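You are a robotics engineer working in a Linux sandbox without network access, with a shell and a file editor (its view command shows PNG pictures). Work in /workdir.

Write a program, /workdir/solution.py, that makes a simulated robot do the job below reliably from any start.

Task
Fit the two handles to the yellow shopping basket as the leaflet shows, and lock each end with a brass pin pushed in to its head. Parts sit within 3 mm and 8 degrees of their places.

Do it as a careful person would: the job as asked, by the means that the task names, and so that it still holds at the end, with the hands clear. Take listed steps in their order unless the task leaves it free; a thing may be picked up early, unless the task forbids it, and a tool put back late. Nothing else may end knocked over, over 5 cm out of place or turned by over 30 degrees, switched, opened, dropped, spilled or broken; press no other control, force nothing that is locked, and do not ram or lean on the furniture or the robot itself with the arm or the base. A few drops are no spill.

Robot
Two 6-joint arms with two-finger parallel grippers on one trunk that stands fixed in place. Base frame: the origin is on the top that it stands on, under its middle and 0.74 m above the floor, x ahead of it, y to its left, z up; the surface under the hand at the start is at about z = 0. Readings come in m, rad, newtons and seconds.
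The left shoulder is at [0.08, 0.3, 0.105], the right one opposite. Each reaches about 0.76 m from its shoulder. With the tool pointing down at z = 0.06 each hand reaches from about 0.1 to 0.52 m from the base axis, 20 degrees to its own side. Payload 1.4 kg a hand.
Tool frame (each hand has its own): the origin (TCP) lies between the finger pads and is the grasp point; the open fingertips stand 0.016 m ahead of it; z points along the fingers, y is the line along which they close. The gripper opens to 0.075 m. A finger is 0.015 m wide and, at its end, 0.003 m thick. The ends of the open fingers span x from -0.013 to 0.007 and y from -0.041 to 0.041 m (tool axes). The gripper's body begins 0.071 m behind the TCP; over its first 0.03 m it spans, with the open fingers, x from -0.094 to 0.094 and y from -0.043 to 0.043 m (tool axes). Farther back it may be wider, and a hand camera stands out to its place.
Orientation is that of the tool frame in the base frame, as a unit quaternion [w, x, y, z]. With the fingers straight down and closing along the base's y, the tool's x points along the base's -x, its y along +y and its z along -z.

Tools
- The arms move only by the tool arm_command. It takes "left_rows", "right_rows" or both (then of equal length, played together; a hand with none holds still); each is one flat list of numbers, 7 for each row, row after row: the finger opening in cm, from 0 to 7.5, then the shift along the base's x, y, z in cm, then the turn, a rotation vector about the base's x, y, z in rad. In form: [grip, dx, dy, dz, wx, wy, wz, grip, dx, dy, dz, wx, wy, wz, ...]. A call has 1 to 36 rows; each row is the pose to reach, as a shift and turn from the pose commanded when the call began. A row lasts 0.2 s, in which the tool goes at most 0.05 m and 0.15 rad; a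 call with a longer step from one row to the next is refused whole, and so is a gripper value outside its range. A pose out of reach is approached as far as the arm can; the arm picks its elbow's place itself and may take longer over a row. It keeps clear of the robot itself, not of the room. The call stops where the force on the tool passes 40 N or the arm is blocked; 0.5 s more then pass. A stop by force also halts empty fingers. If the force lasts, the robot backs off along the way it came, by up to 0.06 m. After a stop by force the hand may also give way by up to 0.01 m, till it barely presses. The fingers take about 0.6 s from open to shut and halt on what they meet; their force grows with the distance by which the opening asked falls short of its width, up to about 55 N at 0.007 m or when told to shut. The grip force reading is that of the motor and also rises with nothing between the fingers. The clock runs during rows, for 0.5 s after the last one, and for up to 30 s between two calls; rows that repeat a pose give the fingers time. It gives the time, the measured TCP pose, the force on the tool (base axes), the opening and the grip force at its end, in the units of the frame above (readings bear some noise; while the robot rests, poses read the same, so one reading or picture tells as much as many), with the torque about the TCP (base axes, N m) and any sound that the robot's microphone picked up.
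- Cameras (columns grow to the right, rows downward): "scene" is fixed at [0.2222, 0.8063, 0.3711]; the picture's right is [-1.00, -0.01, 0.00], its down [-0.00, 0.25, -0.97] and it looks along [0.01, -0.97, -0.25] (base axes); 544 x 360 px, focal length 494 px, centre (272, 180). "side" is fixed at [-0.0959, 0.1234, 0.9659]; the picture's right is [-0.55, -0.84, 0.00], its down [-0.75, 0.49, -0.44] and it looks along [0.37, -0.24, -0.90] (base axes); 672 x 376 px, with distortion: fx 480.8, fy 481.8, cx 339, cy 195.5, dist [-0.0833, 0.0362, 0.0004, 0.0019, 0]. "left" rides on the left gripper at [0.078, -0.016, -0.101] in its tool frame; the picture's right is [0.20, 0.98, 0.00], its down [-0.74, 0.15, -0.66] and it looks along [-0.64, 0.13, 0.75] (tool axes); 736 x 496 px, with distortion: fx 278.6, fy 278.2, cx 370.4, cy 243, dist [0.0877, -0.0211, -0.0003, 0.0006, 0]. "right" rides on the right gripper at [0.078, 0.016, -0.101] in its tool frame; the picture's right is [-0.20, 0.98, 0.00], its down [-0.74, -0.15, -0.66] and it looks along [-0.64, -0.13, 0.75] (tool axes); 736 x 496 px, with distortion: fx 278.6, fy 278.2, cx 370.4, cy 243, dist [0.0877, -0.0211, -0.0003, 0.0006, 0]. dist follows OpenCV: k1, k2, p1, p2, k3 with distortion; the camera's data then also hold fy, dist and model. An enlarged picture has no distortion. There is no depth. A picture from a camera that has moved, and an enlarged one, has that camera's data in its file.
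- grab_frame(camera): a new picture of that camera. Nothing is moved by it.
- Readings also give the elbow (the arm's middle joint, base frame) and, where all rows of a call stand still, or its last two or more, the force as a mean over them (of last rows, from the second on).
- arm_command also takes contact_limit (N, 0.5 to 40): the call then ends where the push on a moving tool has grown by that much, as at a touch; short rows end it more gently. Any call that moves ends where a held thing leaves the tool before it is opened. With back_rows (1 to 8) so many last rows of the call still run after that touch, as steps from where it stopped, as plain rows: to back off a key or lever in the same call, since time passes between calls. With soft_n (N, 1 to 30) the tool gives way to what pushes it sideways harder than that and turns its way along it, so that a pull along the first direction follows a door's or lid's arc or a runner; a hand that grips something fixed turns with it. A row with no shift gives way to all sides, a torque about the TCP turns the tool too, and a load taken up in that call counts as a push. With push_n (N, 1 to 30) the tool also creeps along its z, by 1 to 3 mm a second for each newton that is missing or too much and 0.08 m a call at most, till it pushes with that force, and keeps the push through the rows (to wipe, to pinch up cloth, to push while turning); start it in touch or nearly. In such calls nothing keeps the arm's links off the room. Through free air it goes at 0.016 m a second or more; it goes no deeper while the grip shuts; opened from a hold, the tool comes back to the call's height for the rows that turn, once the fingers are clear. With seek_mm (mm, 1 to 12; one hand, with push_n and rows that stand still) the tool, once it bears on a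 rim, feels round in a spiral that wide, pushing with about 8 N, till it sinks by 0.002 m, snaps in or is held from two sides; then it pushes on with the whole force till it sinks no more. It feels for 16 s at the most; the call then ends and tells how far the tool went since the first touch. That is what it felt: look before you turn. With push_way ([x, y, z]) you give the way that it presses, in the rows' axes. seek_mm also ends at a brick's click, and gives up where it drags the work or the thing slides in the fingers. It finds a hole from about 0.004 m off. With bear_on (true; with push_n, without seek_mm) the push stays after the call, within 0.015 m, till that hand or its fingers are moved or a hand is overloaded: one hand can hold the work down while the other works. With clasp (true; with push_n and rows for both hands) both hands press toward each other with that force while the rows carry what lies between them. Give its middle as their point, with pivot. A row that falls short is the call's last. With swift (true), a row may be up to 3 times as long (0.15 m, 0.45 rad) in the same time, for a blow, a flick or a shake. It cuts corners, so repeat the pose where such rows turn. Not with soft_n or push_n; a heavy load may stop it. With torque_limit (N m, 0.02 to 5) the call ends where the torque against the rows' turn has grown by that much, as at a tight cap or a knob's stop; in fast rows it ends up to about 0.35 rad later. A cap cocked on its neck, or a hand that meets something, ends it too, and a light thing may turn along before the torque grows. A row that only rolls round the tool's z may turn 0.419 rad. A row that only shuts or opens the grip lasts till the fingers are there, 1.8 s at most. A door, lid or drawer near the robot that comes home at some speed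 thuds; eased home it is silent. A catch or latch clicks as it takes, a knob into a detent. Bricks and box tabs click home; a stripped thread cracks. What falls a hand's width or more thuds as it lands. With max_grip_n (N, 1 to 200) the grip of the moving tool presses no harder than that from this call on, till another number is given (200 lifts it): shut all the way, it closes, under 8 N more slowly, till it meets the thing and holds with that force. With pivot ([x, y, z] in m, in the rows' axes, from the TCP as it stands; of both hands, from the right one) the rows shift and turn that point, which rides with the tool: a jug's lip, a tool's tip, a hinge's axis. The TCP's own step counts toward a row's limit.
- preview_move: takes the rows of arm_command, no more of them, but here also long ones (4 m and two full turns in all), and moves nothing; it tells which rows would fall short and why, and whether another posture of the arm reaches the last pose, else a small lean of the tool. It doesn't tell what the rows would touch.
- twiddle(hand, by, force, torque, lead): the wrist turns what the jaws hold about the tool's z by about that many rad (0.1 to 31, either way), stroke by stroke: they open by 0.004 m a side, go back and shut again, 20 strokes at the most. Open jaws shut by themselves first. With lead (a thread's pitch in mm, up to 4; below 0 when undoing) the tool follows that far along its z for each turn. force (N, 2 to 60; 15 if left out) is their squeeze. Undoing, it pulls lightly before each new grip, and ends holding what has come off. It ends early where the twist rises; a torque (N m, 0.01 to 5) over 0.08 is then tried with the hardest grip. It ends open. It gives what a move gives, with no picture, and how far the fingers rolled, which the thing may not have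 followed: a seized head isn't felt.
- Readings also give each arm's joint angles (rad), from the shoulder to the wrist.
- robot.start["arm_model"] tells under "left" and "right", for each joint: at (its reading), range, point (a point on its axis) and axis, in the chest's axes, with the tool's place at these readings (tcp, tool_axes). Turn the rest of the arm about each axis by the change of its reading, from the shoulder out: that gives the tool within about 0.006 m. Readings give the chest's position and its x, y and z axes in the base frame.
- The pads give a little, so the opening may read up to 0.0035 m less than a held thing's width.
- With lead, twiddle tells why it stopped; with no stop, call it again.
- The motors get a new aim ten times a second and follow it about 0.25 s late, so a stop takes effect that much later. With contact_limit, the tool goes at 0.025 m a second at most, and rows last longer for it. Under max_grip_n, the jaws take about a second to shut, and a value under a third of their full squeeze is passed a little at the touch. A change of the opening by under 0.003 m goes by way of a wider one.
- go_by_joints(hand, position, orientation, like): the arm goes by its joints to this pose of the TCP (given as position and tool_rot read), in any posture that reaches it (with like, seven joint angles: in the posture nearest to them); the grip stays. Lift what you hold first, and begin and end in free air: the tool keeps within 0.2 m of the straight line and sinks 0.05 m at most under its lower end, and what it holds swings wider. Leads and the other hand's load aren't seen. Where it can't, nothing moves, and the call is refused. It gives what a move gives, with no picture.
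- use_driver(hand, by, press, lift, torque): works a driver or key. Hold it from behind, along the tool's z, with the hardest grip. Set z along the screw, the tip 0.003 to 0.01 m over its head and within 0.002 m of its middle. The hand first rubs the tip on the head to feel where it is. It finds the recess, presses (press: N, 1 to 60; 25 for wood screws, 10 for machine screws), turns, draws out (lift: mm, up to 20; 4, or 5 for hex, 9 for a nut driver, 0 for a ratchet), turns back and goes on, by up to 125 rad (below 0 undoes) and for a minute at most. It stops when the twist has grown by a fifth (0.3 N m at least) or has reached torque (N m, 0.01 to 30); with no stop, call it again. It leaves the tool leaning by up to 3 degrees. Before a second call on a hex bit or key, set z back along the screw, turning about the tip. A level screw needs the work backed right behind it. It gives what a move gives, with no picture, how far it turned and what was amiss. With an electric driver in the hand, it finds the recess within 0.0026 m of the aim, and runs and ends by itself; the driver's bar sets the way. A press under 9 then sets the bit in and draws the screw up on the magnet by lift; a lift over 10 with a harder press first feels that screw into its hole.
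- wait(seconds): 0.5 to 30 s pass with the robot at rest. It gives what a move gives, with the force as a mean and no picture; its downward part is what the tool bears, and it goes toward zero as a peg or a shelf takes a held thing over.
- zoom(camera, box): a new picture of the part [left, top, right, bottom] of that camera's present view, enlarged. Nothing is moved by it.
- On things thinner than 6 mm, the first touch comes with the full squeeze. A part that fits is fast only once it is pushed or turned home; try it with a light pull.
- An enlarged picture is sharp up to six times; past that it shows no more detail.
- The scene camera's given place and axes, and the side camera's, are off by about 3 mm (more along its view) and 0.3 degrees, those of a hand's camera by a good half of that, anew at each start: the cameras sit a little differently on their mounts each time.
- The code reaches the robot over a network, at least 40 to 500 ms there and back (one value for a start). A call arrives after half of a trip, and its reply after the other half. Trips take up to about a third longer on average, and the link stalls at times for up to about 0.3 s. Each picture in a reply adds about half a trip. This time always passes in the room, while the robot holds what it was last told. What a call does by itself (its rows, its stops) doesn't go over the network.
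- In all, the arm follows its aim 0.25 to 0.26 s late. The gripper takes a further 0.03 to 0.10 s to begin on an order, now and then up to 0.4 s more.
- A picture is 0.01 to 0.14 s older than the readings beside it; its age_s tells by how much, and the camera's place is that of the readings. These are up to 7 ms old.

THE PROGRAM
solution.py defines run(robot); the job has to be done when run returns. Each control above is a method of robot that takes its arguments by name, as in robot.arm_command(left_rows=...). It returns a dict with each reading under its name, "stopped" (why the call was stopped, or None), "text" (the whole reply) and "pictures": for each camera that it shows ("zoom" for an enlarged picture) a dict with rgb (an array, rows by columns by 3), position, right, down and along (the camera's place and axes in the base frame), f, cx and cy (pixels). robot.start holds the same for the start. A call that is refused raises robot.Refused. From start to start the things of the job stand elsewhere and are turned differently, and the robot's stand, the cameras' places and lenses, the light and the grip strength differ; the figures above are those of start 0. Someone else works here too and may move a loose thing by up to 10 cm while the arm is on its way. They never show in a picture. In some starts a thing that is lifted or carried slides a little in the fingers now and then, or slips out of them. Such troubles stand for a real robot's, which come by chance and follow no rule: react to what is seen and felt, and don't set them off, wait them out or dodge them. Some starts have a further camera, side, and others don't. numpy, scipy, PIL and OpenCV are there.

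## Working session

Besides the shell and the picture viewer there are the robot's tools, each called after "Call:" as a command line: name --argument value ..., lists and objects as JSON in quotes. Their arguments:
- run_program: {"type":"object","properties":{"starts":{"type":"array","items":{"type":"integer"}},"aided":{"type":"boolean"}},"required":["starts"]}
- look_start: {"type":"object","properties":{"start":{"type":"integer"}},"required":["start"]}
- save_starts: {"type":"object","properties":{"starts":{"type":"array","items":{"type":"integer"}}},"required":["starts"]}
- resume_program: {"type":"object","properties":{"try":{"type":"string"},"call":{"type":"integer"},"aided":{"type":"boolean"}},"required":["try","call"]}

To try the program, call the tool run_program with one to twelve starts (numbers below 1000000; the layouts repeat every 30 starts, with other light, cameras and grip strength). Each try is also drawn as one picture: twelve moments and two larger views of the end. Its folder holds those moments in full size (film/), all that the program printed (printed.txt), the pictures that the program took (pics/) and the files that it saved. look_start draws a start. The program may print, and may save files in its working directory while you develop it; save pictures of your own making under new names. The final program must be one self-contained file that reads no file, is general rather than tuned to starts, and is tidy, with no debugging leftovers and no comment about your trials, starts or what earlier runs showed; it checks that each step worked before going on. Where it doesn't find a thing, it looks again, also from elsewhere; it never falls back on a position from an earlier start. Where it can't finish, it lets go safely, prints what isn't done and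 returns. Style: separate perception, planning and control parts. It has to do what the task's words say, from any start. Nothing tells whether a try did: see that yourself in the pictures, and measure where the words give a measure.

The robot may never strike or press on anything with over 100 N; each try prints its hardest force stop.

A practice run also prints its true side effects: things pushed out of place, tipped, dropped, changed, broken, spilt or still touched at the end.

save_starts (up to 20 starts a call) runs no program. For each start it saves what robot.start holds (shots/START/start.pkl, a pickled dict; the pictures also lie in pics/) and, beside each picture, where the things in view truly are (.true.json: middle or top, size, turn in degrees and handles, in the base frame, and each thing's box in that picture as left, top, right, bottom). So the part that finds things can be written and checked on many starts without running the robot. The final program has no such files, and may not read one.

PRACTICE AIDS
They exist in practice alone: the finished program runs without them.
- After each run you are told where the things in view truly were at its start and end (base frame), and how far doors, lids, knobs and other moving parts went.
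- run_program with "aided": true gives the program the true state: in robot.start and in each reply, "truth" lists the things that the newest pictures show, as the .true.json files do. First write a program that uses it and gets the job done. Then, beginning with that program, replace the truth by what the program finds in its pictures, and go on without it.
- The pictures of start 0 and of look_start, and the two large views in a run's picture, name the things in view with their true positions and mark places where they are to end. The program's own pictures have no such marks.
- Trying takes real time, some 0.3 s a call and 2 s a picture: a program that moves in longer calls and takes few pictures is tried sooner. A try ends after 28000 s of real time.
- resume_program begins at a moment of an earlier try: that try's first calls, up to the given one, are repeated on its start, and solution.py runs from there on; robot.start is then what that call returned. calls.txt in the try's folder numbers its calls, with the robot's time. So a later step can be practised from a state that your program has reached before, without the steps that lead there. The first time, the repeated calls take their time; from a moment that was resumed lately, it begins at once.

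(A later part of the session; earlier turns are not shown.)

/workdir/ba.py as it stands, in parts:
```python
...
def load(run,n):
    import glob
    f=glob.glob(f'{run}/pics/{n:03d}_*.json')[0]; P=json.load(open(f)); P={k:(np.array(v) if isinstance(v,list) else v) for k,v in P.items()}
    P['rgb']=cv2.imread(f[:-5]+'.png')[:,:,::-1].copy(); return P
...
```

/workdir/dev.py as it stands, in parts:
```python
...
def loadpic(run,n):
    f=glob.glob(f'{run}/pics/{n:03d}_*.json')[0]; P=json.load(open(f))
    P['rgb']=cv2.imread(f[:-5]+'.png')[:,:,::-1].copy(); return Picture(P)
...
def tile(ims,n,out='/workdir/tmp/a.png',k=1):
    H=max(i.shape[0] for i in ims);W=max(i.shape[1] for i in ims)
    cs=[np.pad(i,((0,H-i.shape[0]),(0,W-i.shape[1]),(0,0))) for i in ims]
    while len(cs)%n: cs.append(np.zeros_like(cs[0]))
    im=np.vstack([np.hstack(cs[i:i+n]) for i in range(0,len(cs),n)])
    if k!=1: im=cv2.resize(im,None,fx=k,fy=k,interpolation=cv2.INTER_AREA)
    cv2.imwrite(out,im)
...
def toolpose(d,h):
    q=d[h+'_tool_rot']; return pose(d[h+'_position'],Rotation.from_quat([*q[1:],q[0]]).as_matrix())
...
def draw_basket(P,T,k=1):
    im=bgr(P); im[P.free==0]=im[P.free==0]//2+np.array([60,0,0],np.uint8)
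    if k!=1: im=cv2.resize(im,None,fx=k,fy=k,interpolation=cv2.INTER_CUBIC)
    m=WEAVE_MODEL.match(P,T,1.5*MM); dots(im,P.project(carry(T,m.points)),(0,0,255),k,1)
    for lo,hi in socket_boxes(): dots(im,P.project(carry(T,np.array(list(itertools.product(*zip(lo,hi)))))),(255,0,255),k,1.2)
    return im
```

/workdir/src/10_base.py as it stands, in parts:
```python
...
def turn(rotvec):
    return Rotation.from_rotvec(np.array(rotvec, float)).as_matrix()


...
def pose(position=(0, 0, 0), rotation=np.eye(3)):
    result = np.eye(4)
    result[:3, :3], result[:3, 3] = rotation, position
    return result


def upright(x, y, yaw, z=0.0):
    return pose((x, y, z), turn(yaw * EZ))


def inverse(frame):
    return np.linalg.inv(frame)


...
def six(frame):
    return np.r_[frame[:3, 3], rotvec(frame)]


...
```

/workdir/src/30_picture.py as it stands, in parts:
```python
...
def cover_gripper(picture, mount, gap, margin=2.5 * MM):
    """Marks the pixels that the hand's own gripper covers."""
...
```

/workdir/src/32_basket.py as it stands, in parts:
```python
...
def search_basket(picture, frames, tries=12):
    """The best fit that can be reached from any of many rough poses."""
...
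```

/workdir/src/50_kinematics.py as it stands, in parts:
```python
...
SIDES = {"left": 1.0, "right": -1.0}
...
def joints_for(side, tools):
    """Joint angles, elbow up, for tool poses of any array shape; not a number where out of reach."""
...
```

```bash
cd /workdir; cat src/10_base.py src/20_models.py src/30_picture.py
```

```text
"""Fits two handles to a woven basket and locks their four ends with brass pins."""

import itertools
from dataclasses import dataclass, field

import cv2
import numpy as np
from scipy.optimize import least_squares
from scipy.spatial.transform import Rotation

# =============================================================================
# Rigid motions
# =============================================================================

MM = 0.001
EX, EY, EZ = np.eye(3)


def turn(rotvec):
    return Rotation.from_rotvec(np.array(rotvec, float)).as_matrix()


def rotvec(matrix):
    return Rotation.from_matrix(matrix[..., :3, :3]).as_rotvec()


def pose(position=(0, 0, 0), rotation=np.eye(3)):
    result = np.eye(4)
    result[:3, :3], result[:3, 3] = rotation, position
    return result


def upright(x, y, yaw, z=0.0):
    return pose((x, y, z), turn(yaw * EZ))


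def inverse(frame):
    return np.linalg.inv(frame)


def carry(frame, points):
    """The points, given in the frame, in the axes that the frame is given in."""
    return np.asarray(points) @ frame[:3, :3].T + frame[:3, 3]


def nudge(step):
    """The motion of a six-vector: shift, then rotation vector."""
    return pose(step[:3], turn(step[3:]))


def six(frame):
    return np.r_[frame[:3, 3], rotvec(frame)]


def shifted(frame, shift):
    return pose(shift) @ frame


def yaw_of(frame):
    return np.arctan2(frame[1, 0], frame[0, 0])


def wrap(angle, period=2 * np.pi):
    return (angle + period / 2) % period - period / 2


def unit(vector):
    return vector / np.maximum(np.linalg.norm(vector, axis=-1, keepdims=True), 1e-12)


def length(vector):
    return np.linalg.norm(vector, axis=-1)


# =============================================================================
# The parts and the gripper
# =============================================================================

YELLOW, WHITE, GREEN, TABLE = range(4)
COLOURS = np.array([(190, 158, 14), (170, 170, 168), (18, 120, 62), (95, 128, 95)], float)

# Basket: origin under its middle, x along the long walls, sockets on the walls at +y and -y.
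PITCH, STRAP = 17.5 * MM, 15 * MM
BASKET_HALF = np.array([6 * PITCH, 4 * PITCH])
BASKET_HEIGHT = 108 * MM
SOCKET_X, SOCKET_HALF_WIDTH = 50 * MM, 12.25 * MM
SOCKET_BACK, SLOT_Y, SOCKET_FACE = 72 * MM, 80.5 * MM, 89 * MM
SOCKET_FOOT, HOLE_Z, SOCKET_TOP = 66 * MM, 86.5 * MM, 104.5 * MM
WEAVE = dict(lift=0.7 * MM, rim_lift=1.2 * MM, floor=1.5 * MM, z=0.0, rim_z=0.0, wall=0.0, end=0.0)


def socket_boxes():
    """Low and high corners of the four sockets."""
    for x, side in itertools.product((-SOCKET_X, SOCKET_X), (-1, 1)):
        ys = sorted((side * SOCKET_BACK, side * SOCKET_FACE))
        yield (np.array([x - SOCKET_HALF_WIDTH, ys[0], SOCKET_FOOT]), np.array([x + SOCKET_HALF_WIDTH, ys[1], SOCKET_TOP]))


def weave_cells():
    """Each crossing of straps: middle, normal, the upper strap's direction and colour, the lower one's colour."""
    stripes = [(YELLOW, YELLOW, WHITE, WHITE), (WHITE, WHITE, YELLOW, YELLOW)]
    rows = (YELLOW, GREEN, YELLOW, YELLOW, GREEN, GREEN)
    for i, j in itertools.product(range(12), range(8)):
        middle = np.array([(i - 5.5) * PITCH, (j - 3.5) * PITCH, WEAVE["floor"]])
        across, along = stripes[0][i % 4], stripes[1][j % 4]
        yield (middle, EZ, EY, across, along) if (i + j) % 2 else (middle, EZ, EX, along, across)
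    for axis, side, outer in itertools.product((0, 1), (-1, 1), (True, False)):
        run, out, count = (EX, EY)[axis], side * (EY, EX)[axis], (12, 8)[axis]
        normal = out if outer else -out
        for i, k in itertools.product(range(count), range(6)):
            rim = k == 5
            middle = ((i - (count - 1) / 2) * PITCH * run + (BASKET_HALF[1 - axis] + WEAVE["end" if axis else "wall"]) * out
                      + ((k + 0.5) * PITCH + WEAVE["rim_z" if rim else "z"]) * EZ + WEAVE["rim_lift" if rim else "lift"] * normal)
            upright_on_top = (i % 2 == 0) == (side > 0) if rim else ((i + k) % 2 == 0) == outer
            if upright_on_top:
                yield middle, normal, EZ, stripes[axis][i % 4], rows[k]
            else:
                yield middle, normal, run, rows[k], rows[k] if rim else stripes[axis][i % 4]


# Gripper, in tool axes: convex pieces of one finger, with y counted from its pad.
FINGER_PIECES = [MM * np.array(piece) for piece in (
    [(5.5, 0, 16), (-5, 0, 16), (5.5, 3, 16), (-5, 3, 16), (5.5, 0, -6), (-27, 0, -6), (5.5, 6, -6), (-27, 6, -6)],
    [(5.5, 0, -6), (-27, 0, -6), (5.5, 6, -6), (-27, 6, -6), (5.5, 0, -62), (5.5, 26, -62), (5.5, 25, -46),
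     (-52, 0, -29), (-52, 17, -29), (-52, 0, -62), (-52, 26, -62)],
    [(-52, 0, -29), (-52, 17, -29), (-52, 0, -62), (-52, 26, -62), (-94, 0, -46), (-94, 26, -46), (-94, 0, -71),
     (-94, 26, -71)])]
PALM = MM * np.array(list(itertools.product((-94, 8), (-45, 45), (-61, -92))))
CARRIAGE = MM * np.array(list(itertools.product((-94, 8), (0, 27), (-61, -72))))


def gripper_pieces(gap):
    fingers = [(piece + gap / 2 * EY) * (1, side, 1) for piece in [*FINGER_PIECES, CARRIAGE] for side in (-1, 1)]
    return [*fingers, PALM]


# =============================================================================
# Perception: pictures
# =============================================================================

class Picture:
    """One picture with its lens. Points are given in the camera's axes."""

    def __init__(self, data):
        self.rgb = np.asarray(data["rgb"], np.float32)
        self.height, self.width = self.rgb.shape[:2]
        self.focal = np.array([data["f"], data.get("fy", data["f"])], float)
        self.centre = np.array([data["cx"], data["cy"]], float) - 0.5
        self.dist = np.array(data.get("dist", np.zeros(5)), float)
        axes = np.column_stack([data["right"], data["down"], data["along"]])
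        self.place = pose(data["position"], Rotation.from_matrix(axes).as_matrix())
        self.free = np.ones((self.height, self.width), np.float32)

    def project(self, points):
        depth = points[..., 2]
        x, y = (points[..., i] / np.maximum(depth, 1e-3) for i in (0, 1))
        k1, k2, p1, p2, k3 = self.dist
        r2 = x * x + y * y
        gain = 1 + r2 * (k1 + r2 * (k2 + r2 * k3))
        bent = np.stack([x * gain + 2 * p1 * x * y + p2 * (r2 + 2 * x * x),
                         y * gain + p1 * (r2 + 2 * y * y) + 2 * p2 * x * y], -1)
        bent[(r2 > 3.0) | (depth < 0.01)] = -50.0
        return bent * self.focal + self.centre

    def rays(self, pixels):
        matrix = np.array([[self.focal[0], 0, self.centre[0]], [0, self.focal[1], self.centre[1]], [0, 0, 1]])
        flat = cv2.undistortPoints(np.asarray(pixels, float).reshape(-1, 1, 2), matrix, self.dist)[:, 0]
        return np.c_[flat, np.ones(len(flat))]

    def shows(self, pixels):
        """Which pixels lie in the picture and are not covered by the gripper."""
        return sample(self.free, pixels, cv2.BORDER_CONSTANT) > 0.99


def sample(image, pixels, border=cv2.BORDER_REPLICATE):
    """The image's values at pixels of any array shape."""
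    flat = np.asarray(pixels, np.float32).reshape(-1, 2)
    grid = np.zeros((len(flat) // 1024 + 1, 1024, 2), np.float32)
    grid.reshape(-1, 2)[:len(flat)] = flat
    values = cv2.remap(image, grid, None, cv2.INTER_LINEAR, borderMode=border)
    return values.reshape(-1, *image.shape[2:])[:len(flat)].reshape(*np.shape(pixels)[:-1], *image.shape[2:])


def tint(rgb):
    """Redness and blueness; shade and colour cast leave differences of these alone."""
    logs = np.log(np.asarray(rgb, np.float32) + 14)
    return logs[..., [0, 2]] - logs[..., 1:2]


def cover_gripper(picture, mount, gap, margin=2.5 * MM):
    """Marks the pixels that the hand's own gripper covers."""
    covered = np.zeros(picture.free.shape, np.uint8)
    for piece in gripper_pieces(gap):
        blend = np.linspace(0, 1, 7)[:, None, None, None]
        points = carry(inverse(mount), (blend * piece[:, None] + (1 - blend) * piece).reshape(-1, 3))
        points = points[length(points[:, :2]) < 1.7 * points[:, 2]]
        if len(points) > 2:
            cv2.fillConvexPoly(covered, cv2.convexHull(np.round(picture.project(points)).astype(np.int32)), 1)
    picture.free = (cv2.distanceTransform(1 - covered, cv2.DIST_L2, 3) > margin * picture.focal[0] / 0.11).astype(np.float32)


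# =============================================================================
# Perception: fitting a model's edges to a picture
# =============================================================================

@dataclass
class Matches:
    """Model points, each with the line in the picture on which it was found."""
    picture: Picture
    points: np.ndarray
    pixels: np.ndarray
    normals: np.ndarray
    tried: int = 0
    weight: float = 1.0

    def misses(self, frame):
        return np.sum((self.picture.project(carry(frame, self.points)) - self.pixels) * self.normals, -1)


def edge_normals(picture, frame, points, tangents, outward):
    """Pixels of edge points, the edges' normals in the picture, and pixels per metre across them."""
    pixels, along, across = (picture.project(carry(frame, points + 1e-4 * step)) for step in (0, tangents, outward))
    normals = unit(along - pixels)[:, ::-1] * (1, -1)
    scale = np.sum((across - pixels) * normals, -1) / 1e-4
    return pixels, normals * np.sign(scale)[:, None], np.abs(scale)


def profiles(picture, pixels, normals, reach):
    """Colours along each normal, at whole pixels out to the reach, smoothed along the edge."""
    steps = np.arange(-reach, reach + 1)[None, :, None]
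    line = pixels[:, None] + steps * normals[:, None]
    sideways = (normals[:, ::-1] * (1, -1))[:, None]
    return sum(sample(picture.rgb, line + shift * sideways) for shift in (-1, 0, 1)) / 3


def sides(values, width):
    """Means of the values just before and just after each place of a profile."""
    total = np.cumsum(np.concatenate([0 * values[:, :1], values], 1), 1)
    count = values.shape[1]
    before = total[:, width:count - width] - total[:, :count - 2 * width]
    after = total[:, 2 * width + 1:] - total[:, width + 1:count - width + 1]
    return before / width, after / width


def halfway(colours, index, span=2):
    """Where between pixels the colour has gone half the way from one side to the other."""
    window = np.take_along_axis(colours, (index[:, None] + np.arange(-span, span + 1))[..., None], 1)
    change = window[:, -1] - window[:, 0]
    share = np.einsum("nkc,nc->nk", window - window[:, :1], change) / np.maximum(np.sum(change ** 2, -1), 1)[:, None]
    return index + span - (np.clip(share, 0, 1).sum(1) - 0.5)


def solve_pose(frame, matches, tolerance, guess, spread):
    """The pose that puts the model points on their lines; it leans on the guess by the six spreads."""
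    for _ in range(5):
        misses = np.concatenate([m.misses(frame) for m in matches])
        slopes = np.column_stack([np.concatenate([m.misses(frame @ nudge(1e-5 * step)) for m in matches]) - misses
                                  for step in np.eye(6)]) / 1e-5
        weights = np.concatenate([np.full(len(m.points), m.weight) for m in matches])
        weights = weights / (1 + (misses / tolerance) ** 2) ** 2 / tolerance ** 2
        prior = np.diag(1 / np.square(spread)) if np.ndim(spread) == 1 else spread
        information = slopes.T @ (slopes * weights[:, None]) + prior
        frame = frame @ nudge(-np.linalg.solve(information, slopes.T @ (weights * misses) + prior @ six(inverse(guess) @ frame)))
    return frame, information
```

```bash
cd /workdir; cat src/32_basket.py src/50_kinematics.py
```

```text
# =============================================================================
# Perception: the basket
# =============================================================================

class Weave:
    """The basket's straps as a model: coloured cells and the edges between them."""

    def __init__(self):
        self.cells, self.normals, runs, self.colours, under = map(np.array, zip(*weave_cells()))
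        edges = []
        for cell, normal, run, top, below in zip(self.cells, self.normals, runs, self.colours, under):
            for side, shift in itertools.product((-1, 1), (-3.5 * MM, 3.5 * MM)):
                outward = side * np.cross(normal, run)
                beyond = cell + PITCH * outward
                on_basket = (np.abs(beyond[:2]) < BASKET_HALF + 3 * MM).all() and 0 < beyond[2] < 5 * PITCH + 15 * MM
                if top != below and on_basket and (cell[2] < 4 * PITCH or outward[2] <= 0):
                    edges.append((cell + STRAP / 2 * outward + shift * run, normal, run, outward, top, below))
        self.points, self.edge_normals, self.tangents, self.outward, inner, outer = map(np.array, zip(*edges))
        self.steps = tint(COLOURS)[outer] - tint(COLOURS)[inner]

    @staticmethod
    def visible(points, normals, eye, sockets=True):
        """Which points of the weave an eye at that place in the basket's frame sees."""
        sight = eye - points
        facing = np.sum(sight * normals, -1) > 0.2 * length(sight)
        inner = np.sum(points[:, :2] * normals[:, :2], -1) <= 0
        at_rim = points[:, :2] + sight[..., :2] * ((BASKET_HEIGHT - points[:, 2]) / np.maximum(sight[..., 2], 1e-6))[..., None]
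        seen = facing & (~inner | (np.abs(at_rim) < BASKET_HALF).all(-1))
        for low, high in socket_boxes() if sockets else ():
            ends = (np.array([low - MM, high + MM])[:, None] - points) / np.where(sight == 0, 1e-9, sight)
            enter, leave = ends.min(0).max(-1), ends.max(0).min(-1)
            seen &= (enter > leave) | (leave < 0)
        return seen

    def match(self, picture, frame, reach):
        """Looks for each strap edge within the reach (m) of where the pose puts it."""
        pixels, normals, scale = edge_normals(picture, frame, self.points, self.tangents, self.outward)
        use = self.visible(self.points, self.edge_normals, inverse(frame)[:3, 3]) & picture.shows(pixels) & (scale * STRAP > 4)
        pixels, normals, scale, steps = pixels[use], normals[use], scale[use], self.steps[use]
        if not use.any():
            return Matches(picture, self.points[use], pixels, normals)
        limits = np.clip(reach * scale, 1.5, 40)
        far = int(np.ceil(limits.max()))
        colours = profiles(picture, pixels, normals, far + 2)
        before, after = sides(tint(colours), 2)
        change = after - before
        strength = np.einsum("nkc,nc->nk", change, steps) / np.sum(steps ** 2, -1)[:, None]
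        offsets = np.abs(np.arange(-far, far + 1)) / limits[:, None]
        fits = (strength * length(steps)[:, None] > 0.9 * length(change)) & (offsets <= 1)
        score = np.where(fits, strength * (1 - 0.3 * offsets ** 2), 0)
        found = score.max(1) > 0.3
        places = pixels + normals * (halfway(colours, score.argmax(1) + 2) - far - 2)[:, None]
        found &= picture.shows(places)
        return Matches(picture, self.points[use][found], places[found], normals[found], int(use.sum()))

    def likeness(self, picture, tints, frames, sockets=False):
        """For each pose, how well the picture's colours agree with the weave's (at most 1), and how many cells show."""
        rotations, origins = frames[:, :3, :3], frames[:, None, :3, 3]
        eyes = -origins @ rotations
        pixels = picture.project(self.cells @ rotations.transpose(0, 2, 1) + origins)
        seen = self.visible(self.cells, self.normals, eyes[0] if sockets else eyes, sockets) & picture.shows(pixels)
        weights = seen[..., None] / np.maximum(seen.sum(-1), 1)[:, None, None]
        observed, expected = sample(tints, pixels), tint(COLOURS)[self.colours][None]
        observed, expected = (values - np.sum(values * weights, 1, keepdims=True) for values in (observed, expected))
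        both, first, second = (np.sum(weights * a * b, (1, 2))
                               for a, b in ((observed, expected), (observed, observed), (expected, expected)))
        return both / np.sqrt(np.maximum(first, 0.25 * second) * second + 1e-9), seen.sum(-1)


@dataclass
class BasketFit:
    frame: np.ndarray
    information: np.ndarray
    likeness: float
    edges: int

    @property
    def good(self):
        return self.likeness > 0.72 and self.edges >= 50


WEAVE_MODEL = Weave()
LOOSE = np.array([0.03, 0.03, 0.03, 0.15, 0.15, 0.15])


def fit_basket(picture, guess, reaches=(8 * MM, 6 * MM, 4 * MM, 2.5 * MM, 1.5 * MM)):
    """The basket's pose in the camera's axes, from a guess that is within about half a strap."""
    frame = guess
    for reach in reaches:
        found = WEAVE_MODEL.match(picture, frame, reach)
        if len(found.points) < 12:
            return BasketFit(guess, np.zeros((6, 6)), 0.0, 0)
        tolerance = max(0.7, 0.4 * reach * picture.focal[0] / length(frame[:3, 3]))
        frame, information = solve_pose(frame, [found], tolerance, guess, LOOSE)
    likeness, _ = WEAVE_MODEL.likeness(picture, tint(picture.rgb), frame[None], sockets=True)
    return BasketFit(frame, information, float(likeness[0]), int(np.sum(np.abs(found.misses(frame)) < 1.0)))


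def search_basket(picture, frames, tries=12):
    """The best fit that can be reached from any of many rough poses."""
    blur = 3.5 * MM * picture.focal[0] / np.median(length(frames[:, :3, 3]))
    tints = cv2.GaussianBlur(tint(picture.rgb), (0, 0), blur)
    scores = []
    for batch in np.array_split(frames, len(frames) // 400 + 1):
        likeness, cells = WEAVE_MODEL.likeness(picture, tints, batch)
        scores.append(likeness * np.sqrt(cells))
    scores = np.concatenate(scores)
    corners = np.array([(0.1, 0, 0.05), (-0.1, 0, 0.05)]) @ frames[:, :3, :3].transpose(0, 2, 1) + frames[:, None, :3, 3]
    best = BasketFit(frames[0], np.zeros((6, 6)), 0.0, 0)
    for _ in range(tries):
        index = scores.argmax()
        fit = fit_basket(picture, frames[index])
        if fit.likeness ** 2 * fit.edges > best.likeness ** 2 * best.edges:
            best = fit
        if best.good and best.likeness > 0.88:
            break
        scores[length(corners - corners[index]).max(1) < 12 * MM] = -np.inf
    return best


def basket_candidates(picture, camera):
    """Poses in the camera's axes of a basket that stands on the table wherever the picture shows much yellow."""
    tints = tint(picture.rgb)
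    yellow = ((tints[..., 1] < -1.0) & (np.abs(tints[..., 0] - 0.2) < 0.35)) * picture.free
    grid = np.array([(x, y, 0.04) for x in np.arange(0.05, 0.5, 0.007) for y in np.arange(-0.35, 0.35, 0.007)])
    ring = np.array(list(itertools.product(np.linspace(-0.07, 0.07, 9), np.linspace(-0.07, 0.07, 9), [0])))
    density = sample(cv2.blur(yellow, (7, 7)), picture.project(carry(inverse(camera), grid[:, None] + ring)),
                     cv2.BORDER_CONSTANT).mean(1)
    places = grid[np.argsort(-density)[:330]]
    spins = np.array([upright(0, 0, yaw) for yaw in np.radians(np.arange(0, 360, 5))])
    return (inverse(camera) @ np.array([pose((x, y, 0)) for x, y, _ in places])[:, None] @ spins).reshape(-1, 4, 4)


# =============================================================================
# Planning: the arms' geometry
# =============================================================================

SIDES = {"left": 1.0, "right": -1.0}
# Joints: azimuth, shoulder, elbow, wrist pitch, wrist lean, roll.
JOINT_LOW = np.array([-2.0, -1.536, 0.035, -1.536, -1.536, -2.059])
JOINT_HIGH = np.array([2.0, 2.059, 3.054, 1.536, 1.536, 2.059])
UPPER_ARM, FOREARM, WRIST_DROP = 0.264, np.array([0.245, 0, 0.06]), 0.074
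WRIST_TO_TCP = np.array([0.044, 0, 0.1662])
FINGERS_DOWN = np.diag([-1.0, 1.0, -1.0])
JOINT_OFFSETS = np.array([(0, 0, 0), (0.02, 0, 0.105), (0, 0, UPPER_ARM), FOREARM, (0, 0, -WRIST_DROP), (0, 0, 0)])
JOINT_AXES = (2, 1, 1, 1, 0, 2)
JOINT_ZEROS = np.array([0, 0, np.pi / 2, np.pi / 2, 0, 0])


def arm_base(side):
    return np.array([0.06, 0.3 * side, 0.0])


def link_frames(side, joints):
    """Frames of the six links and of the tool, for joint angles of any array shape."""
    angles = np.asarray(joints) - JOINT_ZEROS
    frame = np.broadcast_to(pose(arm_base(side)), (*angles.shape[:-1], 4, 4))
    frames = []
    for index, axis in enumerate(JOINT_AXES):
        step = np.tile(pose(JOINT_OFFSETS[index]), (*angles.shape[:-1], 1, 1))
        a, b = (axis + 1) % 3, (axis + 2) % 3
        step[..., a, a] = step[..., b, b] = np.cos(angles[..., index])
        step[..., b, a] = np.sin(angles[..., index])
        step[..., a, b] = -step[..., b, a]
        frame = frame @ step
        frames.append(frame)
    return [*frames, frame @ pose(FINGERS_DOWN @ WRIST_TO_TCP, FINGERS_DOWN)]


def tool_frame(side, joints):
    return link_frames(side, joints)[-1]


def joints_for(side, tools):
    """Joint angles, elbow up, for tool poses of any array shape; not a number where out of reach."""
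    wrist = tools[..., :3, 3] - tools[..., :3, :3] @ WRIST_TO_TCP - arm_base(side)
    azimuth = np.arctan2(wrist[..., 1], wrist[..., 0])
    rows = tools[..., :3, :3] @ FINGERS_DOWN
    cos, sin = np.cos(azimuth)[..., None], np.sin(azimuth)[..., None]
    ahead, aside = cos * rows[..., 0, :] + sin * rows[..., 1, :], cos * rows[..., 1, :] - sin * rows[..., 0, :]
    lean = -np.arcsin(np.clip(aside[..., 2], -1, 1))
    pitch, roll = np.arctan2(ahead[..., 2], rows[..., 2, 2]), np.arctan2(aside[..., 0], aside[..., 1])
    out = length(wrist[..., :2]) - JOINT_OFFSETS[1, 0] + WRIST_DROP * np.sin(pitch)
    up = wrist[..., 2] - JOINT_OFFSETS[1, 2] + WRIST_DROP * np.cos(pitch)
    span = np.hypot(out, up)
    spread = (UPPER_ARM ** 2 + span ** 2 - FOREARM @ FOREARM) / (2 * UPPER_ARM * span)
    shoulder = np.arctan2(out, up) - np.arccos(np.where(np.abs(spread) < 0.99, spread, np.nan))
    rise = np.arctan2(up - UPPER_ARM * np.cos(shoulder), out - UPPER_ARM * np.sin(shoulder))
    elbow = np.arctan2(FOREARM[2], FOREARM[0]) - rise - shoulder + np.pi / 2
    return np.stack([azimuth, shoulder, elbow, pitch + np.pi - shoulder - elbow, lean, roll], -1)


def joint_room(joints):
    """The smallest distance of any joint from its end; below zero where out of reach."""
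    return np.nan_to_num(np.minimum(joints - JOINT_LOW, JOINT_HIGH - joints).min(-1), nan=-1.0)


def hull_points(pieces, spacing):
    """Points along all lines between the corners of each convex piece, thinned to about the spacing."""
    blend = np.linspace(0, 1, 21)[:, None, None, None]
    cloud = np.concatenate([(blend * piece[:, None] + (1 - blend) * piece).reshape(-1, 3) for piece in pieces])
    kept, gaps = [], np.full(len(cloud), np.inf)
    for point in np.concatenate(pieces):
        if len(kept) == 0 or length(np.array(kept) - point).min() > 2 * MM:
            kept.append(point)
            gaps = np.minimum(gaps, length(cloud - point))
    while gaps.max() > spacing:
        kept.append(cloud[gaps.argmax()])
        gaps = np.minimum(gaps, length(cloud - kept[-1]))
    return np.array(kept)


def beads(start, end, count, radius):
    return np.c_[np.linspace(start, end, count), np.full(count, radius)]


FINGER_POINTS = np.r_[hull_points(FINGER_PIECES[:1], 6 * MM), hull_points([*FINGER_PIECES[1:], CARRIAGE], 14 * MM)]
PALM_POINTS = hull_points([PALM], 18 * MM)
# Balls (x, y, z, radius) that fill each link, by the link's index.
LINK_BALLS = {1: beads((0, 0, 0.03), (0, 0, UPPER_ARM), 6, 0.042),
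              2: beads((0.04, 0, 0.06), FOREARM, 6, 0.037),
              3: np.r_[beads((0.035, 0, -0.025), (0.055, 0, -0.074), 2, 0.035), beads((0.07, 0, -0.074), 0, 1, 0.033)]}


def hand_balls(side, gap):
    """Balls that make up the hand, in tool axes: fingers first."""
    finger = FINGER_POINTS + gap / 2 * EY
    camera = (0.086, -0.0176 * side, -0.11)
    return np.r_[np.c_[np.r_[finger, finger * (1, -1, 1), PALM_POINTS], np.zeros(2 * len(finger) + len(PALM_POINTS))],
                 beads((-0.044, 0, -0.11), (-0.044, 0, -0.185), 4, 0.032), beads((-0.08, 0, -0.105), 0, 1, 0.022),
                 beads((-0.005, 0, -0.11), camera, 9, 0.007), beads(camera, 0, 1, 0.019)]


def placed(frames, balls):
    """Balls given in the frames (N, 4, 4), in base axes: (N, M, 4)."""
    centres = balls[:, :3] @ frames[:, :3, :3].transpose(0, 2, 1) + frames[:, None, :3, 3]
    return np.concatenate([centres, np.broadcast_to(balls[:, 3:], (*centres.shape[:2], 1))], -1)
```

```bash
cd /workdir; cat src/52_paths.py src/70_arm.py dev.py build.sh
```

```text
# =============================================================================
# Planning: room to move
# =============================================================================

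@dataclass
class Box:
    frame: np.ndarray
    half: np.ndarray

    def distance(self, points):
        beyond = np.abs((points - self.frame[:3, 3]) @ self.frame[:3, :3]) - self.half
        return length(np.maximum(beyond, 0)) + np.minimum(beyond.max(-1), 0)


def box_between(frame, low, high):
    low, high = np.array(low, float), np.array(high, float)
    return Box(frame @ pose((low + high) / 2), np.abs(high - low) / 2)


def box_along(start, end, half_width):
    start, end = np.array(start, float), np.array(end, float)
    along = unit(end - start)
    across = unit(np.cross(along, EX if abs(along[0]) < 0.9 else EY))
    return Box(pose((start + end) / 2, np.c_[along, across, np.cross(along, across)]),
               np.array([length(end - start) / 2, half_width, half_width]))


def basket_boxes(frame):
    x, y = BASKET_HALF + 2.5 * MM
    walls = [((-x, side * y, 0), (x, side * (y - 5 * MM), BASKET_HEIGHT)) for side in (-1, 1)]
    walls += [((side * x, -y, 0), (side * (x - 5 * MM), y, BASKET_HEIGHT)) for side in (-1, 1)]
    return [box_between(frame, *ends) for ends in [*walls, *socket_boxes()]]


def robot_boxes():
    """The post and the arms' feet."""
    feet = [box_between(pose(arm_base(side)), (-0.045, -0.04, 0), (0.05, 0.04, 0.14)) for side in (-1, 1)]
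    plates = [box_between(pose(arm_base(side)), (-0.037, -0.1, 0), (0.037, 0.1, 0.006)) for side in (-1, 1)]
    post = [box_between(upright(0, 0, yaw), (-0.046, -0.028, 0), (0.046, 0.028, 0.09)) for yaw in np.radians([0, 60, 120])]
    return [*feet, *plates, *post, box_along((0, 0, 0.05), (-0.17, 0, 0.55), 0.025)]


def arm_boxes(side, joints, gap):
    """A resting arm as an obstacle for the other one."""
    frames = link_frames(side, joints)
    shoulder, elbow, wrist, hand = (frames[index][:3, 3] for index in (1, 2, 3, 4))
    wide = max(0.045, gap / 2 + 0.027)
    tool = frames[-1]
    return [box_along(shoulder, elbow, 0.04), box_along(carry(frames[2], (0, 0, 0.05)), wrist, 0.038),
            box_between(frames[3], (-0.035, -0.036, -0.105), (0.1, 0.036, 0.035)),
            box_along(hand, carry(tool, (-0.044, 0, -0.08)), 0.032),
            box_between(tool, (-0.095, -wide, -0.12), (0.008, wide, -0.03)),
            box_between(tool, (-0.052, -gap / 2 - 0.017, -0.03), (0.006, gap / 2 + 0.017, 0.016)),
            box_along(carry(tool, (0, 0, -0.11)), carry(tool, (0.105, -0.02 * side, -0.11)), 0.018)]


@dataclass
class Space:
    """What one arm has to keep clear of, with its opening and the balls of what it carries."""
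    side: float
    boxes: list
    gap: float
    load: np.ndarray = field(default_factory=lambda: np.zeros((0, 4)))

    def room(self, joints, enough=0.03, near_tips=0.0):
        """The distance to the nearest obstacle for each set of joint angles, up to enough.

        Fingertips and what they hold are guided by sight, so near_tips is credited to them.
        """
        joints = np.atleast_2d(joints)
        result = np.full(len(joints), -1.0)
        valid = np.flatnonzero(joint_room(joints) > 0)
        for chunk in np.array_split(valid, len(valid) // 200 + 1) if len(valid) else ():
            result[chunk] = self._room(joints[chunk], enough, near_tips)
        return result

    def _room(self, joints, enough, near_tips):
        frames = link_frames(self.side, joints)
        hand = hand_balls(self.side, self.gap)
        hand[:, 3] -= near_tips * np.clip(1.3 - length(hand[:, [0, 2]]) / 0.06, 0, 1)
        hand = placed(frames[-1], np.r_[hand, self.load - (0, 0, 0, near_tips)])
        upper, fore, wrist = (placed(frames[index], balls) for index, balls in LINK_BALLS.items())
        balls = np.concatenate([hand, wrist, fore, upper[:, 2:]], 1)
        room = np.minimum(enough, (balls[..., 2] - balls[..., 3]).min(1))
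        coarse = hand[:, ::3]
        for link in (upper, fore[:, :5]):
            apart = length(coarse[:, :, None, :3] - link[:, None, :, :3]) - coarse[:, :, None, 3] - link[:, None, :, 3]
            room = np.minimum(room, apart.min((1, 2)))
        centres = np.ascontiguousarray(balls[..., :3], np.float32)
        for box in self.boxes:
            span = np.abs(box.frame[:3, :3]) @ box.half + enough
            rows, columns = np.nonzero(np.abs(centres[..., 2] - box.frame[2, 3]) < span[2] + balls[0, :, 3])
            near = (np.abs(centres[rows, columns, :2] - box.frame[:2, 3]) < span[:2] + balls[0, columns, 3:]).all(-1)
            rows, columns = rows[near], columns[near]
            np.minimum.at(room, rows, box.distance(centres[rows, columns]) - balls[0, columns, 3])
        return room

    def joints(self, tools):
        return joints_for(self.side, tools)

    def passable(self, start, end, margin):
        count = int(np.abs((end - start) * JOINT_LEVERS).sum() / 0.012) + 2
        way = np.linspace(start, end, count)
        return all(self.room(part, margin).min() >= margin for part in (way[::5], way))

    def path(self, start, goal, margin, rng):
        """Corners of a free way through joint space, or None."""
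        margin = min(margin, self.room([start, goal], margin).min() - 1.5 * MM)
        if self.passable(start, goal, margin):
            return [start, goal]
        trees = [[(start, None)], [(goal, None)]]
        for attempt in range(500):
            grown, other = trees[attempt % 2], trees[1 - attempt % 2]
            near = start + rng.random() * (goal - start)
            aim = near + rng.normal(size=6) * (0.3, 0.35, 0.35, 0.4, 0.4, 0.5) - (0, 0.15, 0.35, 0.1, 0, 0)
            aim = np.clip(aim, JOINT_LOW + 0.08, JOINT_HIGH - 0.08)
            if self.room(aim, margin)[0] < margin or not self._link(grown, aim, margin) or not self._link(other, aim, margin):
                continue
            halves = [self._branch(tree) for tree in trees]
            return self._shortened(halves[0][::-1] + halves[1][1:], margin)
        return None

    def _link(self, tree, aim, margin):
        order = np.argsort([length((node - aim) * JOINT_LEVERS) for node, _ in tree])
        for index in order[:2]:
            if self.passable(tree[index][0], aim, margin):
                tree.append((aim, index))
                return True
        return False

    @staticmethod
    def _branch(tree):
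        index, nodes = len(tree) - 1, []
        while index is not None:
            node, index = tree[index]
            nodes.append(node)
        return nodes

    def _shortened(self, corners, margin):
        for index in range(len(corners) - 2, 0, -1):
            before, corner, after = corners[index - 1:index + 2]
            if self.passable(before, after, margin):
                del corners[index]
                continue
            closer = (before + after) / 4 + corner / 2
            if self.passable(before, closer, margin) and self.passable(closer, after, margin):
                corners[index] = closer
        return corners


JOINT_LEVERS = np.array([0.35, 0.35, 0.3, 0.22, 0.16, 0.11])


def between(start, end, count):
    """Poses on the straight line from one pose to another, both included."""
    spin = rotvec(end @ inverse(start))
    return np.array([pose(start[:3, 3] + share * (end[:3, 3] - start[:3, 3]), turn(share * spin) @ start[:3, :3])
                     for share in np.linspace(0, 1, count + 1)])


def camera_poses(eye, target):
    """Camera poses at the eye that look at the target, at every roll."""
    along = unit(np.array(target, float) - eye)
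    right = unit(np.cross(along, EX if abs(along[0]) < 0.9 else EY))
    base = np.c_[right, np.cross(along, right), along]
    return np.array([pose(eye, base @ turn(roll * EZ)) for roll in np.radians(np.arange(0, 360, 10))])


# =============================================================================
# Control: one arm
# =============================================================================

class Stuck(Exception):
    """A step did not work."""


OPEN = 0.075


class Arm:
    """Moves one arm and takes its camera's pictures. Poses are those of the readings."""

    def __init__(self, robot, name):
        self.robot, self.name, self.side = robot, name, SIDES[name]
        self.read(robot.start)
        self.opening = min(OPEN, self.gap)
        self.mount = inverse(self.tool) @ Picture(robot.start["pictures"][name]).place

    def read(self, reply):
        w, *xyz = reply[f"{self.name}_tool_rot"]
        self.tool = pose(reply[f"{self.name}_position"], Rotation.from_quat([*xyz, w]).as_matrix())
        self.joints = joints_for(self.side, self.tool)
        self.gap = reply[f"{self.name}_finger_gap"]
        self.force = np.array(reply[f"{self.name}_contact_force"])
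        self.reply = reply

    def rows(self, origin, poses):
        steps = [(self.opening * 100, *(100 * (p[:3, 3] - origin[:3, 3])), *rotvec(p @ inverse(origin))) for p in poses]
        return {f"{self.name}_rows": [round(float(value), 5) for step in steps for value in step]}

    def follow(self, poses, **options):
        """Plays the poses as rows. Tells whether all of them were played."""
        origin, poses = self.tool, list(poses)
        while poses:
            turns = length(rotvec(np.array(poses[:36]) @ inverse(origin)))
            count = int(np.argmax(np.r_[turns > 2.4, True]))
            self.read(self.robot.arm_command(**self.rows(origin, poses[:count]), **options))
            if self.reply["stopped"] or any("out of reach" in key for key in self.reply):
                return False
            origin, poses = poses[count - 1], poses[count:]
        return True

    def allows(self, poses):
        """Whether the robot itself would follow the poses."""
        poses = [poses[index] for index in np.unique(np.linspace(0, len(poses) - 1, 36).astype(int))]
        try:
            reply = self.robot.preview_move(**self.rows(self.tool, poses))
        except self.robot.Refused:
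            return True
        return not any("fall short" in key for key in reply)

    def along_joints(self, corners, speed=1.0):
        """Poses one row apart on a way through joint space, slower at both of its ends."""
        fine = np.concatenate([np.linspace(a, b, 200) for a, b in zip(corners, corners[1:])])
        tools = tool_frame(self.side, fine)
        effort = np.maximum.reduce([length(np.diff(tools[:, :3, 3], axis=0)) / 0.04,
                                    length(rotvec(tools[1:] @ inverse(tools[:-1]))) / 0.13,
                                    np.abs(np.diff(fine, axis=0)).max(1) / 0.16]) / speed
        done = np.r_[0, np.cumsum(effort)]
        marks = np.linspace(0, done[-1], int(done[-1]) + 2)
        marks = np.sort(np.r_[marks[1:], marks[1] / 3, marks[-1] - marks[1] / 3])
        return tools[np.minimum(np.searchsorted(done, marks), len(tools) - 1)]

    def line(self, goal, step=0.015, **options):
        count = max(length(goal[:3, 3] - self.tool[:3, 3]) / step, length(rotvec(goal @ inverse(self.tool))) / 0.08)
        return self.follow(between(self.tool, goal, int(count) + 1)[1:], **options)

    def settle(self, goal, within=0.6 * MM, tries=4):
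        """Corrects what friction leaves between the tool and the goal."""
        for _ in range(tries):
            if length(goal[:3, 3] - self.tool[:3, 3]) < within and length(rotvec(goal @ inverse(self.tool))) < 0.02:
                break
            self.line(goal)

    def grip(self, opening, **options):
        self.opening = float(np.clip(opening, 0, OPEN))
        self.follow([self.tool], **options)

    def picture(self):
        return self._picture(self.robot.grab_frame(camera=self.name)["pictures"][self.name])

    def zoom(self, whole, points, margin=8):
        """An enlarged picture of the points (camera axes); whole is a plain picture of this camera."""
        pixels = whole.project(np.asarray(points))
        size = np.array([whole.width, whole.height], float)
        low, high = np.clip(pixels.min(0) - margin, 0, size), np.clip(pixels.max(0) + margin, 0, size)
        half = size / 2 * np.clip(((high - low) / size).max(), 1 / 6, 0.9)
        middle = np.clip((low + high) / 2, half, size - half)
        box = [int(round(value)) for value in (*(middle - half), *(middle + half))]
        return self._picture(self.robot.zoom(camera=self.name, box=box)["pictures"]["zoom"])

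    def _picture(self, data):
        picture = Picture(data)
        cover_gripper(picture, self.mount, self.gap)
        return picture

import glob,json,pickle,os,sys
for f in sorted(glob.glob('/workdir/src/*.py')): exec(compile(open(f).read(),f,'exec'))
np.set_printoptions(precision=4,suppress=True,linewidth=160)
def loadpic(run,n):
    f=glob.glob(f'{run}/pics/{n:03d}_*.json')[0]; P=json.load(open(f))
    P['rgb']=cv2.imread(f[:-5]+'.png')[:,:,::-1].copy(); return Picture(P)
def bgr(p): return np.clip(p.rgb[:,:,::-1],0,255).astype(np.uint8).copy()
def tile(ims,n,out='/workdir/tmp/a.png',k=1):
    H=max(i.shape[0] for i in ims);W=max(i.shape[1] for i in ims)
    cs=[np.pad(i,((0,H-i.shape[0]),(0,W-i.shape[1]),(0,0))) for i in ims]
    while len(cs)%n: cs.append(np.zeros_like(cs[0]))
    im=np.vstack([np.hstack(cs[i:i+n]) for i in range(0,len(cs),n)])
    if k!=1: im=cv2.resize(im,None,fx=k,fy=k,interpolation=cv2.INTER_AREA)
    cv2.imwrite(out,im)
def dots(im,uv,col,k=1,r=1):
    for u,v in np.reshape(uv,(-1,2)):
        if abs(u)<5000 and abs(v)<5000: cv2.circle(im,(int(((u+.5)*k-.5)*16),int(((v+.5)*k-.5)*16)),int(r*16),col,-1,cv2.LINE_AA,4)
def toolpose(d,h):
    q=d[h+'_tool_rot']; return pose(d[h+'_position'],Rotation.from_quat([*q[1:],q[0]]).as_matrix())
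def shotpic(s):
    P=Picture(s['pic']); h=s['cam']
    if h in('left','right'):
        P.tool=toolpose(s['read'],h); P.mount=inverse(P.tool)@P.place; P.gap=s['read'][h+'_finger_gap']; cover_gripper(P,P.mount,P.gap)
    return P
def draw_basket(P,T,k=1):
    im=bgr(P); im[P.free==0]=im[P.free==0]//2+np.array([60,0,0],np.uint8)
    if k!=1: im=cv2.resize(im,None,fx=k,fy=k,interpolation=cv2.INTER_CUBIC)
    m=WEAVE_MODEL.match(P,T,1.5*MM); dots(im,P.project(carry(T,m.points)),(0,0,255),k,1)
    for lo,hi in socket_boxes(): dots(im,P.project(carry(T,np.array(list(itertools.product(*zip(lo,hi)))))),(255,0,255),k,1.2)
    return im
#!/bin/sh
cd /workdir; cat src/*.py devrun.py ${1:-exp.py} > solution.py; python3 -m py_compile solution.py
```

Call:
run_program --starts '[4]' --aided true

```text
start 4: the program ran to its end; ended at 176 s after 157 calls; force stops 0; side effects: none; picture: runs/008_start4/film.png
truly, at the start (base frame, m): shopping basket middle [0.29, 0.06, 0.055], turned -90.0 degrees; basket handle middle [0.232, 0.252, 0.065], turned -105.0 degrees; brass pin middle [0.179, 0.183, 0.006], turned 66.0 degrees; brass pin middle [0.356, 0.186, 0.006], turned -8.0 degrees; basket handle middle [0.191, -0.13, 0.065], turned -96.0 degrees; brass pin middle [0.1, 0.061, 0.006], turned 173.0 degrees; brass pin middle [0.328, -0.09, 0.006], turned 86.0 degrees; wing nut middle [0.325, 0.395, 0.01], turned -20.0 degrees; strap guide middle [0.265, 0.37, 0.017], turned -90.0 degrees; handle holder middle [0.238, 0.276, 0.012], turned -105.0 degrees; brass spacer middle [0.265, 0.425, 0.011], turned -90.0 degrees; wing nut middle [0.325, 0.47, 0.01], turned -70.0 degrees; roller middle [0.2, 0.385, 0.011], turned -90.0 degrees; brass spacer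 middle [0.265, 0.475, 0.011], turned -90.0 degrees; leaflet middle [0.517, 0.057, 0.133], turned -91.0 degrees; roller middle [0.2, 0.455, 0.011], turned -90.0 degrees
truly, at the end (base frame, m): shopping basket middle [0.29, 0.06, 0.055], turned -90.0 degrees; basket handle middle [0.232, 0.252, 0.065], turned -105.0 degrees; brass pin middle [0.179, 0.183, 0.006], turned 66.0 degrees; brass pin middle [0.356, 0.186, 0.006], turned -8.0 degrees; basket handle middle [0.191, -0.13, 0.065], turned -96.0 degrees; brass pin middle [0.1, 0.061, 0.006], turned 173.0 degrees; brass pin middle [0.328, -0.09, 0.006], turned 86.0 degrees; strap guide middle [0.265, 0.37, 0.017], turned -90.0 degrees; handle holder middle [0.238, 0.276, 0.012], turned -105.0 degrees; wing nut middle [0.325, 0.395, 0.01], turned -20.0 degrees; brass spacer middle [0.265, 0.425, 0.011], turned -90.0 degrees; roller middle [0.2, 0.385, 0.011], turned -90.0 degrees; wing nut middle [0.325, 0.47, 0.01], turned -70.0 degrees; brass spacer middle [0.265, 0.475, 0.011], turned -90.0 degrees; handle holder middle [0.188, -0.155, 0.012], turned -96.0 degrees; roller middle [0.2, 0.455, 0.011], turned -90.0 degrees
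   [call 52 preview_move None ['row 26, 27, 28, 29, 30, 31 (row 26: joint 6 at its end (1 is at the shoulder); short by 0.004 m and 2.356 rad; another posture of the arm reaches the last pose)'] ]
refused left [-0.4796  0.1967  1.577   1.4222 -0.2852  1.8981]
   [call 62 preview_move None ['row 26 (row 26: joint 6 at its end (1 is at the shoulder); short by 0.002 m and 3.421 rad; another posture of the arm reaches the last pose)'] ]
refused left [-1.2928 -0.3626  2.075   1.0462  0.4968 -0.0322]
   [call 63 preview_move None ['row 26, 27, 28, 29, 30, 31, 32 (row 26: joint 6 at its end (1 is at the shoulder); short by 0.002 m and 2.688 rad; another posture of the arm reaches the last pose)'] ]
refused left [-0.1458 -0.5694  2.2236  1.1043 -0.6617 -1.3257]
   [call 93 preview_move None ['row 26, 27, 28, 29, 30, 31 (row 26: joint 6 at its end (1 is at the shoulder); short by 0.003 m and 2.269 rad; another posture of the arm reaches the last pose)'] ]
refused right [ 0.1106 -0.2803  2.2956  0.7968  1.0815 -1.6848]
   [call 101 preview_move None ['row 26, 27, 28 (row 26: joint 4 at its end (1 is at the shoulder); short by 0.008 m and 5.603 rad; another posture of the arm reaches the last pose)'] ]
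refused right [-0.0106  0.057   1.8763  1.3345  1.093  -1.8303]
   [call 108 preview_move None ['row 26, 27, 28, 29, 30, 31, 32 (row 26: joint 6 at its end (1 is at the shoulder); short by 0.003 m and 2.566 rad; another posture of the arm reaches the last pose)'] ]
refused right [ 0.4788  0.2723  1.6213  1.1614  0.7161 -1.9007]
   [call 128 preview_move None ['row 26, 27, 28, 29, 30, 31, 32, 33 (row 26: joint 6 at its end (1 is at the shoulder); short by 0.004 m and 2.862 rad; another posture of the arm reaches the last pose)'] ]
refused right [ 0.741  -0.0561  1.4147  1.4069  0.2097  1.6703]
   [call 146 preview_move None ['row 26, 27, 28, 29 (row 26: joint 6 at its end (1 is at the shoulder); short by 0.003 m and 2.409 rad; another posture of the arm reaches the last pose)'] ]
refused right [0.9998 0.2733 1.2541 1.3935 0.0394 1.8302]
```

```bash
cd /workdir; cat > t.py <<'E'
from dev import *
import time
run='runs/008_start4'
L=pickle.load(open(run+'/dump.pkl','rb'))
B=upright(.29,.06,0)
out=[];ims=[]
for e in L:
    if e['name']!='grab_frame': continue
    h=e['kw']['camera']; P=loadpic(run,e['n']); tool=toolpose(e['read'],h); mount=inverse(tool)@P.place
    cover_gripper(P,mount,e['read'][h+'_finger_gap'])
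    t0=time.time()
    best=None
    for flip in (0,np.pi):
        g=inverse(P.place)@B@upright(0,0,flip)
        c=np.array([pose((0,0,0),turn([a,b,0]))@g for a in np.radians(np.arange(-6,6.1,1)) for b in np.radians(np.arange(-6,6.1,1))])
        f=search_basket(P,c,tries=4)
        if best is None or f.likeness**2*f.edges>best.likeness**2*best.edges: best=f; bf=flip
    q=np.array(e['read'][h+'_joint angles']); 
    err=inverse(P.place)@B@upright(0,0,bf)@inverse(best.frame)
    print(e['n'],h,bf>0,'%.2f'%best.likeness,best.edges,(six(err)*[1e3,1e3,1e3,57.3,57.3,57.3]).round(1),joints_for(SIDES[h],tool).round(2))
    out.append(dict(n=e['n'],h=h,tool=tool,mount=mount,fit=best.frame@upright(0,0,bf),info=best.information,good=best.good,flip=bf,q=q))
    ims.append(draw_basket(P,best.frame))
pickle.dump(out,open('tmp/cal8.pkl','wb'))
tile(ims[:24],6,k=0.4)
E
time python3 t.py
```

```text
Traceback (most recent call last):
  File "/workdir/t.py", line 9, in <module>
    h=e['kw']['camera']; P=loadpic(run,e['n']); tool=toolpose(e['read'],h); mount=inverse(tool)@P.place
                           ~~~~~~~^^^^^^^^^^^^
  File "/workdir/dev.py", line 5, in loadpic
    f=glob.glob(f'{run}/pics/{n:03d}_*.json')[0]; P=json.load(open(f))
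      ~~~~~~~~~~~~~~~~~~~~~~~~~~~~~~~~~~~~~~~^^^
IndexError: list index out of range

real	0m2.540s
user	0m1.436s
sys	0m0.336s
```

```bash
cd /workdir; ls runs/008_start4 runs/008_start4/pics | head -80; head -30 runs/008_start4/calls.txt | cut -c1-150
```

```text
runs/008_start4:
calls.txt
dump.pkl
film
film.png
pics
printed.txt
solution.py

runs/008_start4/pics:
000_left.json
000_left.png
000_right.json
000_right.png
000_scene.json
000_scene.png
000_side.json
000_side.png
009_left.json
009_left.png
013_left.json
013_left.png
016_left.json
016_left.png
019_left.json
019_left.png
023_left.json
023_left.png
026_left.json
026_left.png
030_left.json
030_left.png
033_left.json
033_left.png
037_left.json
037_left.png
040_left.json
040_left.png
044_left.json
044_left.png
047_left.json
047_left.png
052_left.json
052_left.png
055_left.json
055_left.png
059_left.json
059_left.png
063_left.json
063_left.png
067_left.json
067_left.png
070_left.json
070_left.png
078_left.json
078_left.png
081_left.json
081_left.png
085_left.json
085_left.png
088_left.json
088_left.png
095_right.json
095_right.png
099_right.json
099_right.png
102_right.json
102_right.png
107_right.json
107_right.png
113_right.json
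113_right.png
117_right.json
117_right.png
121_right.json
121_right.png
124_right.json
124_right.png
129_right.json
129_right.png
1 0.2 s preview_move
2 2.2 s arm_command
3 2.3 s preview_move
4 4.3 s arm_command
5 5.5 s arm_command
6 5.6 s preview_move
7 10.0 s arm_command
8 10.1 s grab_frame
9 10.3 s preview_move
10 12.1 s arm_command
11 12.2 s grab_frame
12 12.4 s preview_move
13 14.0 s arm_command
14 14.1 s grab_frame
15 14.2 s preview_move
16 16.2 s arm_command
17 16.3 s grab_frame
18 16.5 s preview_move
19 18.7 s arm_command
20 18.8 s grab_frame
21 19.0 s preview_move
22 21.8 s arm_command
23 21.8 s grab_frame
24 22.0 s preview_move
25 24.0 s arm_command
26 24.1 s grab_frame
27 24.3 s preview_move
28 28.7 s arm_command
29 28.8 s grab_frame
30 29.0 s preview_move
```

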